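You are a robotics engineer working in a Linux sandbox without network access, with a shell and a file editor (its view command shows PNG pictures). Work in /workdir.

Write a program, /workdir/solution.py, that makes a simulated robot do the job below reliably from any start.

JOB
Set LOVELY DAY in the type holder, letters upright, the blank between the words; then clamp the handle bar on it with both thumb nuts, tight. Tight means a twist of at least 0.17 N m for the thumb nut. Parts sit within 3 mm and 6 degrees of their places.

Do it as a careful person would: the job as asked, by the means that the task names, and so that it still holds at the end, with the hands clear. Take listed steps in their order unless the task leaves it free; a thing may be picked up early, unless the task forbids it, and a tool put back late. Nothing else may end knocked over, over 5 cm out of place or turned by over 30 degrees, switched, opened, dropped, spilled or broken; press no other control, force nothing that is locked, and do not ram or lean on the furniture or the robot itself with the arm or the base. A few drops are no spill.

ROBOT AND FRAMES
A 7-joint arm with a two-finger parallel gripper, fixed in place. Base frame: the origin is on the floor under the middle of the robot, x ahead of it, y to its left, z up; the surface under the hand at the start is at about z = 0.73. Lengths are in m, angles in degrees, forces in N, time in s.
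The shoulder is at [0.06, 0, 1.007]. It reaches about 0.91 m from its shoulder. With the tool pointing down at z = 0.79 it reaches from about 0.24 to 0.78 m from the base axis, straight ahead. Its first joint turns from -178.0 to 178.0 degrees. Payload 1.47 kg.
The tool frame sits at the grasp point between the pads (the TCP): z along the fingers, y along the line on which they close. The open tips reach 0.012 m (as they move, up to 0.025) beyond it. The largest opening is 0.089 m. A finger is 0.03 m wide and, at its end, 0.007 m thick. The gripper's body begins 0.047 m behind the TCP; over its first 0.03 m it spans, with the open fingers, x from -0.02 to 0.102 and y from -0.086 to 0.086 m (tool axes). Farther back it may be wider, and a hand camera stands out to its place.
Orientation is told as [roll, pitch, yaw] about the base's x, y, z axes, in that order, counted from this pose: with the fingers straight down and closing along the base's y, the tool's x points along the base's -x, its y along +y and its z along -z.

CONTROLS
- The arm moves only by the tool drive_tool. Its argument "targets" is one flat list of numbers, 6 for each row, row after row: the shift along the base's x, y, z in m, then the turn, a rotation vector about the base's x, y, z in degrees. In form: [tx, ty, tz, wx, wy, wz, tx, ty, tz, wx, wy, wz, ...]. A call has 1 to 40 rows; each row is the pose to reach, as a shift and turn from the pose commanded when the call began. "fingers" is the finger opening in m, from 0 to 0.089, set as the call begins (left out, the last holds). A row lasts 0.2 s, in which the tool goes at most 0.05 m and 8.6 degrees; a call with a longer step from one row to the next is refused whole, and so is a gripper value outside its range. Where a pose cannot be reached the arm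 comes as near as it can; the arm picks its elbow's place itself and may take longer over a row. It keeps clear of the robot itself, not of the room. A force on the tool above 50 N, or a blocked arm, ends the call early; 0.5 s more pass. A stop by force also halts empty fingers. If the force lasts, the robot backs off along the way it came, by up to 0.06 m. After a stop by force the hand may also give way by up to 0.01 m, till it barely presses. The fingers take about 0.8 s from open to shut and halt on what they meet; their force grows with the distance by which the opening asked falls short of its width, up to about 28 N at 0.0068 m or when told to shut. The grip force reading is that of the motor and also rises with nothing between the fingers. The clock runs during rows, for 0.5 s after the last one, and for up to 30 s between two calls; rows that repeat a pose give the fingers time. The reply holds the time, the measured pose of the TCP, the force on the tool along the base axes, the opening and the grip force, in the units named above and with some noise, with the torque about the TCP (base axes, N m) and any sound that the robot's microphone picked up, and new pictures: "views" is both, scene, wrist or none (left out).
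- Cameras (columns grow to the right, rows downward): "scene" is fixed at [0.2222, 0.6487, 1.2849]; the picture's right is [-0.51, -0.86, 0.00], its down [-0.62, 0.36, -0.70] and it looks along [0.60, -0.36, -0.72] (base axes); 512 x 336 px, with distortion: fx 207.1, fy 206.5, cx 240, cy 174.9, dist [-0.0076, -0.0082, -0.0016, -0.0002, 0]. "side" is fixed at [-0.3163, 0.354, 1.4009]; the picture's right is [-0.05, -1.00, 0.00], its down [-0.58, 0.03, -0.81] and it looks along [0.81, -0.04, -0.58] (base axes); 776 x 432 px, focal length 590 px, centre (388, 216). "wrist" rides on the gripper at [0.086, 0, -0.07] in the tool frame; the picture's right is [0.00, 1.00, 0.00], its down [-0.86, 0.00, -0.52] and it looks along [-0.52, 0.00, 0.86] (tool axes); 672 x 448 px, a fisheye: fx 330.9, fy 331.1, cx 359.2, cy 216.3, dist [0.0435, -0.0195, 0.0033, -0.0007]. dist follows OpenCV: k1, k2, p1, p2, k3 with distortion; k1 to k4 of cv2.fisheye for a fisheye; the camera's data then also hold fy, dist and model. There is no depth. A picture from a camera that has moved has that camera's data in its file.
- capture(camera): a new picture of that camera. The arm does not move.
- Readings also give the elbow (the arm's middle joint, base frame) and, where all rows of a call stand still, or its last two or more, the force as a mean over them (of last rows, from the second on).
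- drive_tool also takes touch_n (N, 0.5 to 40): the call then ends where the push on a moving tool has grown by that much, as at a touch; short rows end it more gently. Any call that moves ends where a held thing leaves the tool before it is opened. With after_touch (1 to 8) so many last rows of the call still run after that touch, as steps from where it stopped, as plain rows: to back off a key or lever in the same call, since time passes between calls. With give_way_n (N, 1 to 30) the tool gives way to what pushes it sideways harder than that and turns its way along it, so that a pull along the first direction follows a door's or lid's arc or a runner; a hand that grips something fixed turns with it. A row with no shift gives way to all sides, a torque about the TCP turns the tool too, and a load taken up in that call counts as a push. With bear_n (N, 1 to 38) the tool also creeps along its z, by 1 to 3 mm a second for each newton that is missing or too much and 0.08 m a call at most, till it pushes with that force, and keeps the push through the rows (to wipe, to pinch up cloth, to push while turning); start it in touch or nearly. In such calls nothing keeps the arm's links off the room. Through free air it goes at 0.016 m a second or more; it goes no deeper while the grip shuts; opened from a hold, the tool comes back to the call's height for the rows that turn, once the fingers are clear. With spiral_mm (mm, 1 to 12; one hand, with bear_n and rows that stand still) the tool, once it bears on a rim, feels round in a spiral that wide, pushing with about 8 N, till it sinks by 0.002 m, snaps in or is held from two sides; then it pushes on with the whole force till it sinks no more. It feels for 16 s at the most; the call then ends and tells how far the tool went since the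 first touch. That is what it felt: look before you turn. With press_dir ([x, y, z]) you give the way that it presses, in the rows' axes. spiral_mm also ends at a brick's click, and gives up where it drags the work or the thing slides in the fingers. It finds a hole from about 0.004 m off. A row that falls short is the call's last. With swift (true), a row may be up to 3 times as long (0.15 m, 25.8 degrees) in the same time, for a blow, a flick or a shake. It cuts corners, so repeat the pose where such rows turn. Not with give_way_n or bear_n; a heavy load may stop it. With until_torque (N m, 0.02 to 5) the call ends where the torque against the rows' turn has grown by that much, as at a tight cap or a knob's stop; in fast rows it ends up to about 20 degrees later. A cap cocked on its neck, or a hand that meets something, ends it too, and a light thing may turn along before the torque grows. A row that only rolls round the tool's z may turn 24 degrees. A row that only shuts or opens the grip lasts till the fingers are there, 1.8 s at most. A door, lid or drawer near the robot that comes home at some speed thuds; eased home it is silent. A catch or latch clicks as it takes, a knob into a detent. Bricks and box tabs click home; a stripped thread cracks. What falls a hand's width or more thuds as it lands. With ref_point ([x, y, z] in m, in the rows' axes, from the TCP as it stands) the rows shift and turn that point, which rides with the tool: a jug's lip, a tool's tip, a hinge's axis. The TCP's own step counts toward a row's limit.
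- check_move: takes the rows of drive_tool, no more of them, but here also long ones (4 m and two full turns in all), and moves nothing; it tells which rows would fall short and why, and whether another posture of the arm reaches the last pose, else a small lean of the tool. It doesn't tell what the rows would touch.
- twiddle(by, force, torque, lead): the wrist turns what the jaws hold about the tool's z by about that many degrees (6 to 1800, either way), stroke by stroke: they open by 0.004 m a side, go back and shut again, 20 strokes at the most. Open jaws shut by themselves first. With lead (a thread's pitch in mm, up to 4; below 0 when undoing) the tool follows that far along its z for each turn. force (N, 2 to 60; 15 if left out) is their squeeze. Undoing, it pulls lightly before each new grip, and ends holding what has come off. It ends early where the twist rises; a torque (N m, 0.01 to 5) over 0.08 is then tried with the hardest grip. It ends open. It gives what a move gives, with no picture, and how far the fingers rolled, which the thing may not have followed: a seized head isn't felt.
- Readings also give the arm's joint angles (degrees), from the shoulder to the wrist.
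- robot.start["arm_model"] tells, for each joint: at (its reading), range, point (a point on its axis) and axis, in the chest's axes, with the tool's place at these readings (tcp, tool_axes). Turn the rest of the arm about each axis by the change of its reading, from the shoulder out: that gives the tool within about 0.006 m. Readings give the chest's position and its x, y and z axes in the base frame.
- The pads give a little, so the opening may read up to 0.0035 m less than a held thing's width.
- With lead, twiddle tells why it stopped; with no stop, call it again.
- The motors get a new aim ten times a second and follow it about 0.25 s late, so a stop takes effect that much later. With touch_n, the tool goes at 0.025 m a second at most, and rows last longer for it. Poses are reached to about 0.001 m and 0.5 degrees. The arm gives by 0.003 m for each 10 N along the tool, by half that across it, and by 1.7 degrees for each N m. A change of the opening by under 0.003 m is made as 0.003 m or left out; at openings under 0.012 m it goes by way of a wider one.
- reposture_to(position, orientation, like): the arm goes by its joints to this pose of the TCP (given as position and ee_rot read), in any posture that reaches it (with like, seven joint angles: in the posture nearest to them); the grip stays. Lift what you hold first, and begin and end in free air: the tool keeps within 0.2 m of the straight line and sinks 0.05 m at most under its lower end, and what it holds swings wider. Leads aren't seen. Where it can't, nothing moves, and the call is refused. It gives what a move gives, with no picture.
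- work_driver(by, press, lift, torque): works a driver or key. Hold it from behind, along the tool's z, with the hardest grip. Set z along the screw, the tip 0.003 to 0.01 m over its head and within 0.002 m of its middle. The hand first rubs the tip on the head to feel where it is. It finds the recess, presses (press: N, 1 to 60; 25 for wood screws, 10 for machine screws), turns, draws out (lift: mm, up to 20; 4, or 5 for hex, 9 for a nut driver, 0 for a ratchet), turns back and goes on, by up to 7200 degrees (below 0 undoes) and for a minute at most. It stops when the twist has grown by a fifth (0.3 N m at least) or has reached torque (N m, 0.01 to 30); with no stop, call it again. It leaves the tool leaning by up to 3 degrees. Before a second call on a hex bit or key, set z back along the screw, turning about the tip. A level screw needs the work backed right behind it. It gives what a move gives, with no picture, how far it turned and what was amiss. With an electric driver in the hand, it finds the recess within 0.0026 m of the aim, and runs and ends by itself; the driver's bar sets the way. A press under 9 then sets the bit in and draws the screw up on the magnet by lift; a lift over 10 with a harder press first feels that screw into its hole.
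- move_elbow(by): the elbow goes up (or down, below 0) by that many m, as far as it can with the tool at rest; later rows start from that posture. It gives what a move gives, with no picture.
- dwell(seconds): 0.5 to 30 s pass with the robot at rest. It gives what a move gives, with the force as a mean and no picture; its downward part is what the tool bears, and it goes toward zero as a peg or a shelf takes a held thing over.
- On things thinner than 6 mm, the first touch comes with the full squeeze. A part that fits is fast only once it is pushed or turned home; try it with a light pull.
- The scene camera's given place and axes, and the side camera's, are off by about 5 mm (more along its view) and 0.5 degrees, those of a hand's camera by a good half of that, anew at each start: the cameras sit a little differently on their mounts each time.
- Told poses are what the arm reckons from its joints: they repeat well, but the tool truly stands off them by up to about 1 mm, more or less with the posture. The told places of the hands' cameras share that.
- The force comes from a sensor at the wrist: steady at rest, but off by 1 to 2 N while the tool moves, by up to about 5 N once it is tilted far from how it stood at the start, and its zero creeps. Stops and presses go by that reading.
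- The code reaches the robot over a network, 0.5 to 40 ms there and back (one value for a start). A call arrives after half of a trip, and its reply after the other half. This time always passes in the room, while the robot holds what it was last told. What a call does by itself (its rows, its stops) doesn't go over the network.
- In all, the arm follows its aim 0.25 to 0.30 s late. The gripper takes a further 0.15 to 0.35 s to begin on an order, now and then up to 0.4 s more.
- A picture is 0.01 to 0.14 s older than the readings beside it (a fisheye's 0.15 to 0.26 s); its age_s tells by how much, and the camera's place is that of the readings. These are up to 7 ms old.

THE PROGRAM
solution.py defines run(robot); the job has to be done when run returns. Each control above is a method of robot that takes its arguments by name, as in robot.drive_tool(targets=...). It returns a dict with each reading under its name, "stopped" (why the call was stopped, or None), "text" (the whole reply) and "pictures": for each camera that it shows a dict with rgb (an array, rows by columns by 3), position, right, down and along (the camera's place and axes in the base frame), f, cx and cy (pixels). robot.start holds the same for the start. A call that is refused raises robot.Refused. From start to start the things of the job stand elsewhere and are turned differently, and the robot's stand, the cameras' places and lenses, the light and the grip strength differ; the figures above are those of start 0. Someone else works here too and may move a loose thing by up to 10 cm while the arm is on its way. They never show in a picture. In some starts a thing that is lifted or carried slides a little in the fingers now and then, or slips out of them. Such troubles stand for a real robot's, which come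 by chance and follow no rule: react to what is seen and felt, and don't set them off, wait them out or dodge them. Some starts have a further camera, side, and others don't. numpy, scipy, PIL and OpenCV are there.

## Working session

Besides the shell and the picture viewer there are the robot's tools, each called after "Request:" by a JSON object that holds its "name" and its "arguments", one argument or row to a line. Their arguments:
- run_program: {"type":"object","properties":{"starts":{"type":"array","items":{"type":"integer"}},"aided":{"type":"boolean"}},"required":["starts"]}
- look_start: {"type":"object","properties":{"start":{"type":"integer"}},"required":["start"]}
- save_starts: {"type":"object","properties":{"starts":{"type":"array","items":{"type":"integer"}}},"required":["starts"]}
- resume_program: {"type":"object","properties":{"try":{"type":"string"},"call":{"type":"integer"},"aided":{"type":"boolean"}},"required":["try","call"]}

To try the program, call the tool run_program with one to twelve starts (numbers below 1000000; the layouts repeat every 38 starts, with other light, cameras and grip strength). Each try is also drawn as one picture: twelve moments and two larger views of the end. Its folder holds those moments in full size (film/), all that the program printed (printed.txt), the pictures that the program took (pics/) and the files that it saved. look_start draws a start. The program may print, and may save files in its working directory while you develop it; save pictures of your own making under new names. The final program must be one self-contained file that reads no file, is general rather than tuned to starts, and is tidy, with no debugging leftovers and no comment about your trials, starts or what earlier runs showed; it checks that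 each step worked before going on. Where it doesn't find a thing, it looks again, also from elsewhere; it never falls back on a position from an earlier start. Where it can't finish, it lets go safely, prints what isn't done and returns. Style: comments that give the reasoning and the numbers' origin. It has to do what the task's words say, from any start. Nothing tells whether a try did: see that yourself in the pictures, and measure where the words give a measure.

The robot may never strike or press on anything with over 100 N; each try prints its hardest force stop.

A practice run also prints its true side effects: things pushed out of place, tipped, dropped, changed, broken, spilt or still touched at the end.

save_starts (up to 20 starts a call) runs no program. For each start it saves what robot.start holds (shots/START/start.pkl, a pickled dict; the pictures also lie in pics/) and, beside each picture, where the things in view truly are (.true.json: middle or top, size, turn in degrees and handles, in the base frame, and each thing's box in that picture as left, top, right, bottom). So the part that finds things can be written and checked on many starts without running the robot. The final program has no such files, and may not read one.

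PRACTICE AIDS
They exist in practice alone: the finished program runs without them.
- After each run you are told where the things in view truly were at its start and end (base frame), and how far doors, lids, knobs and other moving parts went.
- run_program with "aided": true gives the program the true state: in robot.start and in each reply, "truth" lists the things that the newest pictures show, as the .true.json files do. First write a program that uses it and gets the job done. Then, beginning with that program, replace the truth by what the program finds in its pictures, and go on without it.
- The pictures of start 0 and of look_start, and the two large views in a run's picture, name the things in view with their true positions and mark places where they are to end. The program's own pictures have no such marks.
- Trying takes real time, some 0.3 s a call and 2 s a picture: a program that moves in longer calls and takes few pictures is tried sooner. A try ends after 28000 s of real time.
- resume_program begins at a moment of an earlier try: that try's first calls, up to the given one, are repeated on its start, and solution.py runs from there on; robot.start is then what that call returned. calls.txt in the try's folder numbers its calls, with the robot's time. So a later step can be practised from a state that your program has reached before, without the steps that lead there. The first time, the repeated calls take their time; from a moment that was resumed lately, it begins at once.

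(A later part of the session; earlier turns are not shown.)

Request:
{"name": "run_program", "arguments": {
  "starts": [42,58,59,62,63,64,68,70,71,73,74,76],
  "aided": true
}}

```text
start 42: the program ran to its end; ended at 119 s after 287 calls; force stops 0; side effects: none; picture: runs/020_start42/film.png
truly, at the start (base frame, m): type holder middle [0.384, 0.346, 0.756], turned 5.0 degrees; letter block middle [0.126, 0.396, 0.747], turned 89.0 degrees; letter block middle [0.122, 0.625, 0.747], turned -96.0 degrees; letter block middle [0.265, 0.442, 0.747], turned 27.0 degrees; blank block middle [0.175, 0.489, 0.745], turned -84.0 degrees; letter block middle [0.204, 0.449, 0.747], turned 100.0 degrees; letter block middle [0.216, 0.527, 0.747], turned 152.0 degrees; letter block middle [0.163, 0.302, 0.747], turned 53.0 degrees; letter block middle [-0.077, 0.588, 0.747], turned -176.0 degrees; letter block middle [0.207, 0.642, 0.747], turned 163.0 degrees; letter block middle [0.132, 0.466, 0.747], turned 169.0 degrees; handle bar middle [0.267, 0.575, 0.757], turned 177.0 degrees; thumb nut middle [0.317, 0.463, 0.738], turned -106.0 degrees; thumb nut middle [0.487, 0.542, 0.738], turned 69.0 degrees; nut block middle [0.438, 0.465, 0.741], turned 0.0 degrees
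truly, at the end (base frame, m): type holder middle [0.384, 0.346, 0.756], turned 5.0 degrees; letter block middle [0.126, 0.396, 0.747], turned 89.0 degrees; letter block middle [0.122, 0.625, 0.747], turned -96.0 degrees; letter block middle [0.265, 0.442, 0.747], turned 27.0 degrees; blank block middle [0.175, 0.489, 0.745], turned -84.0 degrees; letter block middle [0.204, 0.449, 0.747], turned 100.0 degrees; letter block middle [0.216, 0.527, 0.747], turned 152.0 degrees; letter block middle [0.163, 0.302, 0.747], turned 53.0 degrees; letter block middle [-0.077, 0.588, 0.747], turned -176.0 degrees; letter block middle [0.207, 0.642, 0.747], turned 163.0 degrees; letter block middle [0.132, 0.466, 0.747], turned 169.0 degrees; handle bar middle [0.267, 0.575, 0.757], turned 177.0 degrees; thumb nut middle [0.317, 0.463, 0.738], turned -106.0 degrees; thumb nut middle [0.487, 0.542, 0.738], turned 69.0 degrees; type rest middle [-0.037, 0.465, 0.739], turned 0.0 degrees; tall trunk card middle [-0.567, 0.292, 0.843], turned 0.0 degrees
95. -12.  26. 135.   6.  56. -38.] [-0.156  0.337  0.93 ] it found no way there; nothing moved
refused [94.1, -19.2, 21.5, 137.6, 3.5, 62.1, -67.3] [ 95. -12.  26. 135.   6.  56. -38.] [-0.156  0.337  0.93 ] it found no way there; nothing moved
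refused [92.5, -22.6, 27.7, 133.8, 8.6, 69.8, -40.1] [ 95. -12.  26. 135.   6.  56. -38.] [-0.156  0.337  0.93 ] it found no way there; nothing moved
refused [92.5, -22.6, 27.7, 133.8, 8.6, 69.8, -40.1] [ 93. -10.  22. 135.  -0.  54. -90.] [-0.104  0.367  0.92 ] it found no way there; nothing moved
refused [92.5, -22.6, 27.7, 133.8, 8.6, 69.8, -40.1] [ 93. -13.  22. 132.   1.  59. -91.] [-0.104  0.367  0.95 ] it found no way there; nothing moved
refused [92.3, -23.7, 26.9, 129.7, 8.5, 74.9, -40.6] [ 93. -13.  22. 132.   1.  59. -91.] [-0.104  0.367  0.95 ] it found no way there; nothing moved
refused [92.3, -23.7, 26.9, 129.7, 8.5, 74.9, -40.6] [ 95. -11.  19. 135.   4.  56. -94.] [-0.103  0.365  0.93 ] it found no way there; nothing moved
refused [92.3, -23.7, 26.9, 129.7, 8.5, 74.9, -40.6] [ 95. -12.  26. 135.   6.  56. -38.] [-0.156  0.337  0.93 ] it found no way there; nothing moved
refused [92.3, -23.7, 26.9, 129.7, 8.5, 74.9, -40.6] [ 95. -12.  26. 135.   6.  56. -38.] [-0.156  0.337  0.93 ] it found no way there; nothing moved
refused [92.2, -23.6, 26.9, 129.6, 8.5, 75.0, -40.6] [ 95. -12.  26. 135.   6.  56. -38.] [-0.156  0.337  0.93 ] it found no way there; nothing moved
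refused [92.2, -23.6, 26.9, 129.6, 8.5, 75.0, -40.6] [ 95. -23.  25. 145.   8.  60. -42.] [-0.103  0.291  0.92 ] it found no way there; nothing moved
refused [92.2, -23.6, 26.9, 129.6, 8.5, 75.0, -40.6] [ 95. -25.  23. 142.   8.  65. -42.] [-0.103  0.291  0.95 ] it found no way there; nothing moved
refused [91.8, -24.1, 26.3, 125.1, 8.3, 80.0, -40.8] [ 95. -25.  23. 142.   8.  65. -42.] [-0.103  0.291  0.95 ] it found no way there; nothing moved
refused [91.8, -24.1, 26.3, 125.1, 8.3, 80.0, -40.8] [ 93. -12.  25. 135.   6.  56. -40.] [-0.136  0.349  0.93 ] it found no way there; nothing moved
refused [91.8, -24.1, 26.3, 125.1, 8.3, 80.0, -40.8] [ 95. -12.  26. 135.   6.  56. -38.] [-0.156  0.337  0.93 ] it found no way there; nothing moved
refused [91.8, -24.1, 26.3, 125.1, 8.3, 80.0, -40.8] [ 95. -12.  26. 135.   6.  56. -38.] [-0.156  0.337  0.93 ] it found no way there; nothing moved
refused [91.8, -24.0, 26.4, 125.1, 8.2, 80.0, -40.8] [ 95. -12.  26. 135.   6.  56. -38.] [-0.156  0.337  0.93 ] it found no way there; nothing moved
2 16

start 58: the program ran to its end; ended at 51 s after 32 calls; force stops 0; side effects: none; picture: runs/020_start58/film.png
truly, at the start (base frame, m): type holder middle [0.439, -0.14, 0.756], turned -97.0 degrees; letter block middle [0.311, -0.003, 0.747], turned 64.0 degrees; letter block middle [0.638, -0.016, 0.747], turned 124.0 degrees; letter block middle [0.337, 0.201, 0.747], turned -17.0 degrees; blank block middle [0.599, -0.102, 0.745], turned -23.0 degrees; letter block middle [0.296, -0.046, 0.747], turned 160.0 degrees; letter block middle [0.368, 0.018, 0.747], turned 30.0 degrees; letter block middle [0.636, 0.138, 0.747], turned 158.0 degrees; letter block middle [0.539, 0.266, 0.747], turned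 174.0 degrees; letter block middle [0.366, -0.075, 0.747], turned 164.0 degrees; letter block middle [0.6, 0.075, 0.738], turned -8.0 degrees; handle bar middle [0.548, -0.104, 0.757], turned -89.0 degrees; thumb nut middle [0.309, -0.174, 0.738], turned 60.0 degrees; thumb nut middle [0.467, -0.387, 0.75], turned -37.0 degrees; nut block middle [0.478, -0.381, 0.741], turned -114.0 degrees; type rest middle [0.465, 0.138, 0.739], turned -90.0 degrees
truly, at the end (base frame, m): type holder middle [0.439, -0.14, 0.756], turned -97.0 degrees; letter block middle [0.311, -0.003, 0.747], turned 64.0 degrees; letter block middle [0.638, -0.016, 0.747], turned 124.0 degrees; letter block middle [0.337, 0.201, 0.747], turned -17.0 degrees; blank block middle [0.599, -0.102, 0.745], turned -23.0 degrees; letter block middle [0.296, -0.046, 0.747], turned 160.0 degrees; letter block middle [0.368, 0.018, 0.747], turned 30.0 degrees; letter block middle [0.636, 0.138, 0.747], turned 158.0 degrees; letter block middle [0.539, 0.266, 0.747], turned 174.0 degrees; letter block middle [0.366, -0.075, 0.747], turned 164.0 degrees; letter block middle [0.6, 0.075, 0.738], turned -8.0 degrees; handle bar middle [0.548, -0.104, 0.757], turned -89.0 degrees; thumb nut middle [0.309, -0.174, 0.738], turned 60.0 degrees; thumb nut middle [0.467, -0.387, 0.75], turned -37.0 degrees; type rest middle [0.465, 0.138, 0.739], turned -90.0 degrees; tall trunk card middle [0.292, 0.668, 0.843], turned -90.0 degrees
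truly, parts that move: light switch rocker turns from -7 (shut) to 7 (open) degrees: 7 at the start, 7 to 7 on the way, 7 at the end
2 16

start 59: the program ran to its end; ended at 50 s after 32 calls; force stops 0; side effects: none; picture: runs/020_start59/film.png
truly, at the start (base frame, m): type holder middle [0.41, 0.318, 0.756], turned 1.0 degrees; letter block middle [0.149, 0.591, 0.74], turned 44.0 degrees; letter block middle [0.222, 0.393, 0.747], turned 34.0 degrees; letter block middle [0.3, 0.692, 0.747], turned -149.0 degrees; blank block middle [0.461, 0.511, 0.745], turned 36.0 degrees; letter block middle [0.199, 0.649, 0.747], turned 129.0 degrees; letter block middle [0.376, 0.484, 0.747], turned 48.0 degrees; letter block middle [0.439, 0.63, 0.747], turned -31.0 degrees; letter block middle [0.511, 0.524, 0.747], turned 25.0 degrees; letter block middle [0.149, 0.648, 0.747], turned 37.0 degrees; letter block middle [0.139, 0.475, 0.747], turned 168.0 degrees; handle bar middle [0.579, 0.385, 0.757], turned 136.0 degrees; thumb nut middle [0.565, 0.177, 0.738], turned -170.0 degrees; thumb nut middle [0.648, 0.182, 0.738], turned 18.0 degrees; tall trunk card middle [-0.23, 0.784, 0.843], turned -45.0 degrees; short trunk card middle [-0.28, 0.735, 0.823], turned -45.0 degrees
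truly, at the end (base frame, m): type holder middle [0.41, 0.318, 0.756], turned 1.0 degrees; letter block middle [0.149, 0.591, 0.74], turned 44.0 degrees; letter block middle [0.222, 0.393, 0.747], turned 34.0 degrees; letter block middle [0.3, 0.692, 0.747], turned -149.0 degrees; blank block middle [0.461, 0.511, 0.745], turned 36.0 degrees; letter block middle [0.199, 0.649, 0.747], turned 129.0 degrees; letter block middle [0.376, 0.484, 0.747], turned 48.0 degrees; letter block middle [0.439, 0.63, 0.747], turned -31.0 degrees; letter block middle [0.511, 0.524, 0.747], turned 25.0 degrees; letter block middle [0.149, 0.648, 0.747], turned 37.0 degrees; letter block middle [0.139, 0.475, 0.747], turned 168.0 degrees; handle bar middle [0.579, 0.385, 0.757], turned 136.0 degrees; thumb nut middle [0.565, 0.177, 0.738], turned -170.0 degrees; thumb nut middle [0.648, 0.182, 0.738], turned 18.0 degrees; type rest middle [0.267, 0.532, 0.739], turned -45.0 degrees; tall trunk card middle [-0.23, 0.784, 0.843], turned -45.0 degrees
2 16

start 62: the program ran to its end; ended at 52 s after 32 calls; force stops 0; side effects: none; picture: runs/020_start62/film.png
truly, at the start (base frame, m): type holder middle [0.399, -0.146, 0.756], turned -21.0 degrees; letter block middle [0.628, -0.117, 0.747], turned 78.0 degrees; letter block middle [0.339, 0.062, 0.747], turned 43.0 degrees; letter block middle [0.336, -0.043, 0.747], turned -178.0 degrees; blank block middle [0.316, 0.163, 0.745], turned -120.0 degrees; letter block middle [0.653, -0.038, 0.747], turned 152.0 degrees; letter block middle [0.577, 0.27, 0.747], turned 129.0 degrees; letter block middle [0.446, -0.273, 0.747], turned 41.0 degrees; letter block middle [0.507, 0.016, 0.747], turned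 170.0 degrees; letter block middle [0.639, 0.246, 0.747], turned -54.0 degrees; letter block middle [0.402, -0.007, 0.747], turned -170.0 degrees; handle bar middle [0.575, -0.095, 0.757], turned -90.0 degrees; thumb nut middle [0.443, -0.36, 0.738], turned 50.0 degrees; thumb nut middle [0.59, -0.304, 0.738], turned -159.0 degrees; nut block middle [0.361, -0.366, 0.741], turned -114.0 degrees; type rest middle [0.465, 0.138, 0.739], turned -90.0 degrees
truly, at the end (base frame, m): type holder middle [0.399, -0.146, 0.756], turned -21.0 degrees; letter block middle [0.628, -0.117, 0.747], turned 78.0 degrees; letter block middle [0.339, 0.062, 0.747], turned 43.0 degrees; letter block middle [0.336, -0.043, 0.747], turned -178.0 degrees; blank block middle [0.316, 0.163, 0.745], turned -120.0 degrees; letter block middle [0.653, -0.038, 0.747], turned 152.0 degrees; letter block middle [0.577, 0.27, 0.747], turned 129.0 degrees; letter block middle [0.446, -0.273, 0.747], turned 41.0 degrees; letter block middle [0.507, 0.016, 0.747], turned 170.0 degrees; letter block middle [0.639, 0.246, 0.747], turned -54.0 degrees; letter block middle [0.402, -0.007, 0.747], turned -170.0 degrees; handle bar middle [0.575, -0.095, 0.757], turned -90.0 degrees; thumb nut middle [0.443, -0.36, 0.738], turned 50.0 degrees; thumb nut middle [0.59, -0.304, 0.738], turned -159.0 degrees; type rest middle [0.465, 0.138, 0.739], turned -90.0 degrees; tall trunk card middle [0.292, 0.668, 0.843], turned -90.0 degrees
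truly, parts that move: light switch rocker turns from -7 (shut) to 7 (open) degrees: 7 at the start, 7 to 7 on the way, 7 at the end
2 16

start 63: the program ran to its end; ended at 51 s after 32 calls; force stops 0; side effects: none; picture: runs/020_start63/film.png
truly, at the start (base frame, m): type holder middle [0.403, 0.298, 0.756], turned 92.0 degrees; letter block middle [0.257, 0.359, 0.747], turned 9.0 degrees; letter block middle [0.215, 0.454, 0.747], turned 138.0 degrees; letter block middle [0.544, 0.502, 0.747], turned -110.0 degrees; blank block middle [0.206, 0.648, 0.745], turned -45.0 degrees; letter block middle [0.132, 0.54, 0.747], turned -13.0 degrees; letter block middle [0.13, 0.471, 0.747], turned -179.0 degrees; letter block middle [0.426, 0.545, 0.747], turned 128.0 degrees; letter block middle [0.244, 0.409, 0.74], turned -39.0 degrees; letter block middle [0.397, 0.521, 0.747], turned -59.0 degrees; letter block middle [0.312, 0.698, 0.747], turned 31.0 degrees; handle bar middle [0.517, 0.408, 0.757], turned -43.0 degrees; thumb nut middle [0.719, 0.21, 0.738], turned -173.0 degrees; thumb nut middle [0.458, 0.118, 0.75], turned 104.0 degrees; type rest middle [0.281, 0.552, 0.739], turned -46.0 degrees; tall trunk card middle [-0.23, 0.784, 0.843], turned -45.0 degrees
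truly, at the end (base frame, m): type holder middle [0.403, 0.298, 0.756], turned 92.0 degrees; letter block middle [0.257, 0.359, 0.747], turned 9.0 degrees; letter block middle [0.215, 0.454, 0.747], turned 138.0 degrees; letter block middle [0.544, 0.502, 0.747], turned -110.0 degrees; blank block middle [0.206, 0.648, 0.745], turned -45.0 degrees; letter block middle [0.132, 0.54, 0.747], turned -13.0 degrees; letter block middle [0.13, 0.471, 0.747], turned -179.0 degrees; letter block middle [0.426, 0.545, 0.747], turned 128.0 degrees; letter block middle [0.244, 0.409, 0.74], turned -39.0 degrees; letter block middle [0.397, 0.521, 0.747], turned -59.0 degrees; letter block middle [0.312, 0.698, 0.747], turned 31.0 degrees; handle bar middle [0.517, 0.408, 0.757], turned -43.0 degrees; thumb nut middle [0.719, 0.21, 0.738], turned -173.0 degrees; thumb nut middle [0.458, 0.118, 0.75], turned 104.0 degrees; type rest middle [0.281, 0.552, 0.739], turned -46.0 degrees; tall trunk card middle [-0.23, 0.784, 0.843], turned -45.0 degrees
2 16

start 64: the program ran to its end; ended at 49 s after 32 calls; force stops 0; side effects: none; picture: runs/020_start64/film.png
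truly, at the start (base frame, m): type holder middle [0.547, 0.063, 0.756], turned -43.0 degrees; letter block middle [0.604, 0.307, 0.747], turned -33.0 degrees; letter block middle [0.422, 0.602, 0.747], turned -164.0 degrees; letter block middle [0.642, 0.416, 0.747], turned -138.0 degrees; blank block middle [0.365, 0.241, 0.745], turned 66.0 degrees; letter block middle [0.211, 0.454, 0.747], turned 78.0 degrees; letter block middle [0.604, 0.445, 0.747], turned 103.0 degrees; letter block middle [0.504, 0.369, 0.747], turned 17.0 degrees; letter block middle [0.507, 0.506, 0.747], turned 19.0 degrees; letter block middle [0.413, 0.267, 0.747], turned 107.0 degrees; letter block middle [0.218, 0.369, 0.747], turned -106.0 degrees; handle bar middle [0.571, 0.198, 0.757], turned 129.0 degrees; thumb nut middle [0.733, 0.185, 0.738], turned -132.0 degrees; thumb nut middle [0.767, 0.261, 0.738], turned -154.0 degrees; nut block middle [0.709, 0.09, 0.741], turned -45.0 degrees
truly, at the end (base frame, m): type holder middle [0.547, 0.063, 0.756], turned -43.0 degrees; letter block middle [0.604, 0.307, 0.747], turned -33.0 degrees; letter block middle [0.422, 0.602, 0.747], turned -164.0 degrees; letter block middle [0.642, 0.416, 0.747], turned -138.0 degrees; blank block middle [0.365, 0.241, 0.745], turned 66.0 degrees; letter block middle [0.211, 0.454, 0.747], turned 78.0 degrees; letter block middle [0.604, 0.445, 0.747], turned 103.0 degrees; letter block middle [0.504, 0.369, 0.747], turned 17.0 degrees; letter block middle [0.507, 0.506, 0.747], turned 19.0 degrees; letter block middle [0.413, 0.267, 0.747], turned 107.0 degrees; letter block middle [0.218, 0.369, 0.747], turned -106.0 degrees; handle bar middle [0.571, 0.198, 0.757], turned 129.0 degrees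; thumb nut middle [0.733, 0.185, 0.738], turned -132.0 degrees; thumb nut middle [0.767, 0.261, 0.738], turned -154.0 degrees; type rest middle [0.373, 0.426, 0.739], turned -45.0 degrees; tall trunk card middle [-0.124, 0.678, 0.843], turned -45.0 degrees
2 16

start 68: the program ran to its end; ended at 47 s after 32 calls; force stops 0; side effects: none; picture: runs/020_start68/film.png
truly, at the start (base frame, m): type holder middle [0.584, 0.165, 0.756], turned -51.0 degrees; letter block middle [0.649, 0.374, 0.747], turned 66.0 degrees; letter block middle [0.545, 0.052, 0.747], turned 57.0 degrees; letter block middle [0.285, 0.458, 0.738], turned 130.0 degrees; blank block middle [0.415, 0.566, 0.745], turned -167.0 degrees; letter block middle [0.414, 0.189, 0.747], turned 26.0 degrees; letter block middle [0.543, 0.504, 0.747], turned 153.0 degrees; letter block middle [0.609, 0.438, 0.747], turned -148.0 degrees; letter block middle [0.245, 0.412, 0.747], turned 12.0 degrees; letter block middle [0.459, 0.533, 0.747], turned 164.0 degrees; letter block middle [0.582, 0.368, 0.747], turned 2.0 degrees; handle bar middle [0.64, 0.24, 0.757], turned -46.0 degrees; thumb nut middle [0.505, 0.112, 0.738], turned 24.0 degrees; thumb nut middle [0.777, 0.045, 0.738], turned -53.0 degrees; type rest middle [0.397, 0.405, 0.739], turned -44.0 degrees
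truly, at the end (base frame, m): type holder middle [0.584, 0.165, 0.756], turned -51.0 degrees; letter block middle [0.649, 0.374, 0.747], turned 66.0 degrees; letter block middle [0.545, 0.052, 0.747], turned 57.0 degrees; letter block middle [0.285, 0.458, 0.738], turned 130.0 degrees; blank block middle [0.415, 0.566, 0.745], turned -167.0 degrees; letter block middle [0.414, 0.189, 0.747], turned 26.0 degrees; letter block middle [0.543, 0.504, 0.747], turned 153.0 degrees; letter block middle [0.609, 0.438, 0.747], turned -148.0 degrees; letter block middle [0.245, 0.412, 0.747], turned 12.0 degrees; letter block middle [0.459, 0.533, 0.747], turned 164.0 degrees; letter block middle [0.582, 0.368, 0.747], turned 2.0 degrees; handle bar middle [0.64, 0.24, 0.757], turned -46.0 degrees; thumb nut middle [0.505, 0.112, 0.738], turned 24.0 degrees; thumb nut middle [0.777, 0.045, 0.738], turned -53.0 degrees; type rest middle [0.397, 0.405, 0.739], turned -44.0 degrees; tall trunk card middle [-0.089, 0.643, 0.843], turned -45.0 degrees
2 16

start 70: the program ran to its end; ended at 54 s after 32 calls; force stops 0; side effects: none; picture: runs/020_start70/film.png
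truly, at the start (base frame, m): type holder middle [0.523, 0.119, 0.756], turned -140.0 degrees; letter block middle [0.344, 0.199, 0.747], turned 48.0 degrees; letter block middle [0.139, 0.406, 0.747], turned -143.0 degrees; letter block middle [0.412, 0.536, 0.747], turned 3.0 degrees; blank block middle [0.196, 0.41, 0.745], turned 175.0 degrees; letter block middle [0.441, 0.292, 0.747], turned 106.0 degrees; letter block middle [0.327, 0.576, 0.747], turned 151.0 degrees; letter block middle [0.638, 0.375, 0.747], turned -161.0 degrees; letter block middle [0.447, 0.166, 0.747], turned -157.0 degrees; letter block middle [0.479, 0.255, 0.747], turned 100.0 degrees; letter block middle [0.379, 0.143, 0.747], turned -48.0 degrees; handle bar middle [0.595, 0.332, 0.757], turned -53.0 degrees; thumb nut middle [0.745, 0.112, 0.738], turned 125.0 degrees; thumb nut middle [0.549, 0.05, 0.738], turned 126.0 degrees; nut block middle [0.674, 0.055, 0.741], turned -45.0 degrees; type rest middle [0.338, 0.391, 0.739], turned -45.0 degrees
truly, at the end (base frame, m): type holder middle [0.523, 0.119, 0.756], turned -140.0 degrees; letter block middle [0.344, 0.199, 0.747], turned 48.0 degrees; letter block middle [0.139, 0.406, 0.747], turned -143.0 degrees; letter block middle [0.412, 0.536, 0.747], turned 3.0 degrees; blank block middle [0.196, 0.41, 0.745], turned 175.0 degrees; letter block middle [0.441, 0.292, 0.747], turned 106.0 degrees; letter block middle [0.327, 0.576, 0.747], turned 151.0 degrees; letter block middle [0.638, 0.375, 0.747], turned -161.0 degrees; letter block middle [0.447, 0.166, 0.747], turned -157.0 degrees; letter block middle [0.479, 0.255, 0.747], turned 100.0 degrees; letter block middle [0.379, 0.143, 0.747], turned -48.0 degrees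; handle bar middle [0.595, 0.332, 0.757], turned -53.0 degrees; thumb nut middle [0.745, 0.112, 0.738], turned 125.0 degrees; thumb nut middle [0.549, 0.05, 0.738], turned 126.0 degrees; type rest middle [0.338, 0.391, 0.739], turned -45.0 degrees; tall trunk card middle [-0.16, 0.643, 0.843], turned -45.0 degrees
truly, parts that move: light switch rocker turns from -7 (shut) to 7 (open) degrees: 7 at the start, 7 to 7 on the way, 7 at the end
2 16

start 71: the program ran to its end; ended at 48 s after 32 calls; force stops 0; side effects: none; picture: runs/020_start71/film.png
truly, at the start (base frame, m): type holder middle [0.518, 0.352, 0.756], turned -45.0 degrees; letter block middle [0.395, 0.306, 0.747], turned 20.0 degrees; letter block middle [0.373, 0.353, 0.747], turned 36.0 degrees; letter block middle [0.199, 0.582, 0.747], turned -99.0 degrees; blank block middle [0.289, 0.681, 0.745], turned 125.0 degrees; letter block middle [0.41, 0.451, 0.747], turned -50.0 degrees; letter block middle [0.55, 0.552, 0.747], turned -66.0 degrees; letter block middle [0.537, 0.241, 0.747], turned -104.0 degrees; letter block middle [0.245, 0.398, 0.747], turned 170.0 degrees; letter block middle [0.277, 0.366, 0.747], turned 60.0 degrees; letter block middle [0.401, 0.393, 0.747], turned -47.0 degrees; handle bar middle [0.607, 0.434, 0.757], turned -45.0 degrees; thumb nut middle [0.561, 0.201, 0.738], turned 153.0 degrees; thumb nut middle [0.631, 0.505, 0.738], turned -44.0 degrees; type rest middle [0.338, 0.532, 0.739], turned -45.0 degrees
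truly, at the end (base frame, m): type holder middle [0.518, 0.352, 0.756], turned -45.0 degrees; letter block middle [0.395, 0.306, 0.747], turned 20.0 degrees; letter block middle [0.373, 0.353, 0.747], turned 36.0 degrees; letter block middle [0.199, 0.582, 0.747], turned -99.0 degrees; blank block middle [0.289, 0.681, 0.745], turned 125.0 degrees; letter block middle [0.41, 0.451, 0.747], turned -50.0 degrees; letter block middle [0.55, 0.552, 0.747], turned -66.0 degrees; letter block middle [0.537, 0.241, 0.747], turned -104.0 degrees; letter block middle [0.245, 0.398, 0.747], turned 170.0 degrees; letter block middle [0.277, 0.366, 0.747], turned 60.0 degrees; letter block middle [0.401, 0.393, 0.747], turned -47.0 degrees; handle bar middle [0.607, 0.434, 0.757], turned -45.0 degrees; thumb nut middle [0.561, 0.201, 0.738], turned 153.0 degrees; thumb nut middle [0.631, 0.505, 0.738], turned -44.0 degrees; type rest middle [0.338, 0.532, 0.739], turned -45.0 degrees; tall trunk card middle [-0.16, 0.784, 0.843], turned -45.0 degrees
2 16

start 73: the program ran to its end; ended at 49 s after 32 calls; force stops 0; side effects: none; picture: runs/020_start73/film.png
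truly, at the start (base frame, m): type holder middle [0.523, 0.27, 0.756], turned 30.0 degrees; letter block middle [0.315, 0.496, 0.74], turned 88.0 degrees; letter block middle [0.522, 0.564, 0.747], turned -29.0 degrees; letter block middle [0.593, 0.146, 0.747], turned -128.0 degrees; blank block middle [0.46, 0.576, 0.745], turned 169.0 degrees; letter block middle [0.568, 0.453, 0.747], turned 42.0 degrees; letter block middle [0.342, 0.569, 0.747], turned 56.0 degrees; letter block middle [0.761, 0.378, 0.747], turned 88.0 degrees; letter block middle [0.37, 0.294, 0.747], turned 125.0 degrees; letter block middle [0.3, 0.594, 0.747], turned 70.0 degrees; letter block middle [0.638, 0.227, 0.747], turned -121.0 degrees; handle bar middle [0.705, 0.332, 0.757], turned -47.0 degrees; thumb nut middle [0.71, 0.242, 0.738], turned -49.0 degrees; thumb nut middle [0.681, 0.465, 0.738], turned -65.0 degrees
truly, at the end (base frame, m): type holder middle [0.523, 0.27, 0.756], turned 30.0 degrees; letter block middle [0.315, 0.496, 0.74], turned 88.0 degrees; letter block middle [0.522, 0.564, 0.747], turned -29.0 degrees; letter block middle [0.593, 0.146, 0.747], turned -128.0 degrees; blank block middle [0.46, 0.576, 0.745], turned 169.0 degrees; letter block middle [0.568, 0.453, 0.747], turned 42.0 degrees; letter block middle [0.342, 0.569, 0.747], turned 56.0 degrees; letter block middle [0.761, 0.378, 0.747], turned 88.0 degrees; letter block middle [0.37, 0.294, 0.747], turned 125.0 degrees; letter block middle [0.3, 0.594, 0.747], turned 70.0 degrees; letter block middle [0.638, 0.227, 0.747], turned -121.0 degrees; handle bar middle [0.705, 0.332, 0.757], turned -47.0 degrees; thumb nut middle [0.71, 0.242, 0.738], turned -49.0 degrees; thumb nut middle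 [0.681, 0.465, 0.738], turned -65.0 degrees; type rest middle [0.415, 0.429, 0.739], turned -37.0 degrees; tall trunk card middle [-0.089, 0.714, 0.843], turned -45.0 degrees
truly, parts that move: light switch rocker turns from -7 (shut) to 7 (open) degrees: 7 at the start, 7 to 7 on the way, 7 at the end
2 16

start 74: the program ran to its end; ended at 52 s after 32 calls; force stops 0; side effects: none; picture: runs/020_start74/film.png
truly, at the start (base frame, m): type holder middle [0.621, -0.079, 0.756], turned 136.0 degrees; letter block middle [0.435, 0.552, 0.747], turned 166.0 degrees; letter block middle [0.308, 0.233, 0.747], turned -145.0 degrees; letter block middle [0.461, 0.289, 0.747], turned 152.0 degrees; blank block middle [0.389, 0.257, 0.745], turned -118.0 degrees; letter block middle [0.478, 0.163, 0.747], turned -62.0 degrees; letter block middle [0.43, 0.232, 0.747], turned 49.0 degrees; letter block middle [0.668, 0.292, 0.747], turned 71.0 degrees; letter block middle [0.301, 0.557, 0.747], turned 69.0 degrees; letter block middle [0.487, 0.063, 0.747], turned 30.0 degrees; letter block middle [0.588, 0.397, 0.747], turned 62.0 degrees; handle bar middle [0.588, 0.271, 0.757], turned 139.0 degrees; thumb nut middle [0.499, 0.114, 0.738], turned 0.0 degrees; thumb nut middle [0.436, 0.098, 0.738], turned -7.0 degrees; type rest middle [0.338, 0.391, 0.739], turned -45.0 degrees; nut block middle [0.674, 0.055, 0.741], turned -45.0 degrees
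truly, at the end (base frame, m): type holder middle [0.621, -0.079, 0.756], turned 136.0 degrees; letter block middle [0.435, 0.552, 0.747], turned 166.0 degrees; letter block middle [0.308, 0.233, 0.747], turned -145.0 degrees; letter block middle [0.461, 0.289, 0.747], turned 152.0 degrees; blank block middle [0.389, 0.257, 0.745], turned -118.0 degrees; letter block middle [0.478, 0.163, 0.747], turned -62.0 degrees; letter block middle [0.43, 0.232, 0.747], turned 49.0 degrees; letter block middle [0.668, 0.292, 0.747], turned 71.0 degrees; letter block middle [0.301, 0.557, 0.747], turned 69.0 degrees; letter block middle [0.487, 0.063, 0.747], turned 30.0 degrees; letter block middle [0.588, 0.397, 0.747], turned 62.0 degrees; handle bar middle [0.588, 0.271, 0.757], turned 139.0 degrees; thumb nut middle [0.499, 0.114, 0.738], turned 0.0 degrees; thumb nut middle [0.436, 0.098, 0.738], turned -7.0 degrees; type rest middle [0.338, 0.391, 0.739], turned -45.0 degrees; tall trunk card middle [-0.16, 0.643, 0.843], turned -45.0 degrees
truly, parts that move: light switch rocker turns from -7 (shut) to 7 (open) degrees: 7 at the start, 7 to 7 on the way, 7 at the end
2 16

start 76: the program ran to its end; ended at 52 s after 32 calls; force stops 0; side effects: none; picture: runs/020_start76/film.png
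truly, at the start (base frame, m): type holder middle [0.574, 0.483, 0.756], turned 140.0 degrees; letter block middle [0.413, 0.355, 0.747], turned -124.0 degrees; letter block middle [0.212, 0.412, 0.747], turned 81.0 degrees; letter block middle [0.505, 0.211, 0.747], turned -73.0 degrees; blank block middle [0.318, 0.277, 0.745], turned 30.0 degrees; letter block middle [0.519, 0.314, 0.747], turned 82.0 degrees; letter block middle [0.398, 0.6, 0.747], turned 88.0 degrees; letter block middle [0.481, 0.284, 0.747], turned -37.0 degrees; letter block middle [0.48, 0.345, 0.747], turned 113.0 degrees; letter block middle [0.251, 0.368, 0.747], turned -81.0 degrees; letter block middle [0.241, 0.594, 0.747], turned 40.0 degrees; handle bar middle [0.564, 0.398, 0.757], turned -45.0 degrees; thumb nut middle [0.74, 0.194, 0.738], turned -135.0 degrees; thumb nut middle [0.607, 0.282, 0.738], turned 85.0 degrees; nut block middle [0.638, 0.161, 0.741], turned -45.0 degrees
truly, at the end (base frame, m): type holder middle [0.574, 0.483, 0.756], turned 140.0 degrees; letter block middle [0.413, 0.355, 0.747], turned -124.0 degrees; letter block middle [0.212, 0.412, 0.747], turned 81.0 degrees; letter block middle [0.505, 0.211, 0.747], turned -73.0 degrees; blank block middle [0.318, 0.277, 0.745], turned 30.0 degrees; letter block middle [0.519, 0.314, 0.747], turned 82.0 degrees; letter block middle [0.398, 0.6, 0.747], turned 88.0 degrees; letter block middle [0.481, 0.284, 0.747], turned -37.0 degrees; letter block middle [0.48, 0.345, 0.747], turned 113.0 degrees; letter block middle [0.251, 0.368, 0.747], turned -81.0 degrees; letter block middle [0.241, 0.594, 0.747], turned 40.0 degrees; handle bar middle [0.564, 0.398, 0.757], turned -45.0 degrees; thumb nut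 middle [0.74, 0.194, 0.738], turned -135.0 degrees; thumb nut middle [0.607, 0.282, 0.738], turned 85.0 degrees; type rest middle [0.302, 0.497, 0.739], turned -45.0 degrees; tall trunk card middle [-0.195, 0.749, 0.843], turned -45.0 degrees
truly, parts that move: light switch rocker turns from -7 (shut) to 7 (open) degrees: 7 at the start, 7 to 7 on the way, 7 at the end
2 16
```

```bash
cd /workdir; ls; ls dev dev/parts; wc -l dev/parts/*; cat dev/build.sh; cat solution.py
```

```text
dev
lay.py
pics
runs
shots
solution.py
start0
dev:
__pycache__
build.sh
c20.pkl
ex.py
geo.py
kin.py
lab.py
mont.py
nut.py
parts
sol.py
t1.py
t10.py
t11.py
t2.py
t3.py
t4.py
t5.py
t6.py
t7.py
t8.py
t9.py
walls.json

dev/parts:
10_geometry.py
20_picture.py
30_arm.py
40_table.py
70_job.py
  111 dev/parts/10_geometry.py
   30 dev/parts/20_picture.py
  185 dev/parts/30_arm.py
   41 dev/parts/40_table.py
   50 dev/parts/70_job.py
  417 total
#!/bin/sh
cd /workdir/dev; cat parts/*.py > sol.py
import sys,pickle; sys.path.insert(0,'/workdir/dev')
from sol import *
def run(robot):
    j=Job(robot); out=[]
    pic=j.arm.picture
    def rec(**k):
        p=pic(**k); r=j.arm.reply; out.append(dict(r['pictures']['wrist'],truth=r.get('truth'),tool=j.arm.at,width=r['width'],q=r['joint angles'])); return p
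    j.arm.picture=rec
    jump=j.arm.jump
    def jj(t,q):
        try: jump(t,q)
        except robot.Refused as e: print('refused',j.arm.reply['joint angles'],q.round(),t[:3,3].round(3),e); raise
    j.arm.jump=jj
    try:
        j.find_table(); n=len(out); j.sweep()
    finally:
        pickle.dump(dict(start=robot.start,shots=out,table=(j.scene.table,j.scene.half)),open('survey.pkl','wb'))
    print(n,len(out))
```

```bash
cd /workdir; cat dev/parts/10_geometry.py dev/parts/20_picture.py
```

```text
"""Set LOVELY DAY in the type holder and clamp the handle bar on it with both thumb nuts.

The hand camera surveys the table and models of the parts are fitted to its pictures. Every grasp and
every path is checked against those models and the wall before it is driven. Every step is checked by
sight or by feel, and after a mishap the table is surveyed anew.

Lengths are in m unless marked mm, angles in degrees. A pose is a 4 x 4 matrix.
"""
import itertools

import cv2
import numpy as np
from scipy import ndimage
from scipy.optimize import least_squares
from scipy.spatial.transform import Rotation

MM = 1e-3
TABLE = 0.73                    # height of the table's top, as told
X, Y, Z = np.eye(3)


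class Trouble(Exception):
    """A step went otherwise than planned, so what is known about the table may be out of date."""


# ---------------------------------------------------------------- geometry

def spin(axis, degrees):
    """Rotation matrices about axis 0, 1 or 2, for one angle or an array of them."""
    a = np.radians(degrees)
    i, j = (axis + 1) % 3, (axis + 2) % 3
    r = np.zeros(np.shape(a) + (3, 3))
    r[..., axis, axis] = 1
    r[..., i, i] = r[..., j, j] = np.cos(a)
    r[..., j, i], r[..., i, j] = np.sin(a), -np.sin(a)
    return r


def pose(at=(0, 0, 0), axes=np.eye(3)):
    t = np.eye(4)
    t[:3, :3], t[:3, 3] = axes, at
    return t


def turned(axis, degrees):
    return pose(axes=spin(axis, degrees))


def raised(t, by):
    return pose(by * Z) @ t


def carry(t, points):
    return np.asarray(points) @ t[:3, :3].T + t[:3, 3]


def heading(vector):
    return np.degrees(np.arctan2(vector[1], vector[0]))


def wrap(degrees):
    return (degrees + 180) % 360 - 180


def unit(v):
    return v / (np.linalg.norm(v, axis=-1, keepdims=True) + 1e-12)


def apart(a, b):
    """Distance between the origins of two poses."""
    return np.linalg.norm(a[:3, 3] - b[:3, 3])


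def turn_between(a, b):
    """Rotation vector, in base axes, that takes pose a to pose b."""
    return Rotation.from_matrix(b[:3, :3] @ a[:3, :3].T).as_rotvec(degrees=True)


def lattice(xs, ys, z=0.0):
    """Points of a level grid, rows by columns by 3."""
    x, y = np.meshgrid(xs, ys)
    return np.dstack([x, y, np.full(x.shape, z)])


inverse = np.linalg.inv


def boxes(*spans):
    """Boxes from (x0, x1, y0, y1, z0, z1) in mm, each as the map that stretches the cube of +-1 onto it."""
    spans = np.reshape(spans, (-1, 3, 2)) * MM
    return np.array([pose(s.mean(1), np.diag(np.ptp(s, axis=1) / 2)) for s in spans]).reshape(-1, 4, 4)


def extent(solids, direction):
    """How far some boxes reach along a direction."""
    along = direction @ solids[:, :3]
    return (along[:, 3] + abs(along[:, :3]).sum(1)).max()


def clearance(a, b):
    """Least gap between two sets of boxes, by separating axes: never more than the true gap."""
    if not len(a) or not len(b):
        return np.inf
    a, b = np.broadcast_arrays(a[:, None, :3].swapaxes(2, 3), b[None, :, :3].swapaxes(2, 3))
    edges = np.concatenate([a[:, :, :3], b[:, :, :3]], 2)
    crossed = np.cross(a[:, :, [0, 0, 0, 1, 1, 1, 2, 2, 2]], b[:, :, [0, 1, 2] * 3])
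    axes = unit(np.concatenate([edges, crossed], 2))
    between = abs(axes @ (a[:, :, 3] - b[:, :, 3])[..., None])[..., 0]
    return (between - abs(axes @ edges.swapaxes(2, 3)).sum(3)).max(2).min()


# ---------------------------------------------------------------- pictures

class Picture:
    """A picture with its camera. The lens follows OpenCV's models; the tiny tangential terms are left out."""

    def __init__(self, data):
        self.rgb = np.asarray(data["rgb"], np.float32)
        axes = Rotation.from_matrix(np.transpose([data["right"], data["down"], data["along"]])).as_matrix()
        self.told = self.eye = pose(data["position"], axes)
        self.focus = np.array([data["f"], data.get("fy", data["f"])])
        self.centre = np.array([data["cx"], data["cy"]])
        self.fisheye = data.get("model") == "fisheye"
        self.bend = list(data.get("dist", [0, 0]))[:4 if self.fisheye else 2]

    def project(self, points):
        """Pixel coordinates of points in the base frame; far outside for what the lens cannot see."""
        p = (points - self.eye[:3, 3]) @ self.eye[:3, :3]
        aside = np.hypot(p[..., 0], p[..., 1]) + 1e-12
        angle = np.arctan2(aside, p[..., 2])
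        r = angle if self.fisheye else np.tan(np.minimum(angle, 1.1))
        r = np.where(angle < 1.1, r * np.polyval(self.bend[::-1] + [1], r * r), 9)
        return p[..., :2] * (r / aside)[..., None] * self.focus + self.centre

    def sample(self, layer, points):
        """A layer of this picture at points in the base frame; zero outside the picture."""
        uv = self.project(points).astype(np.float32)
        rows = uv.reshape(-1, uv.shape[-2], 2)
        return cv2.remap(layer, rows, None, cv2.INTER_LINEAR).reshape(uv.shape[:-1] + layer.shape[2:])
```

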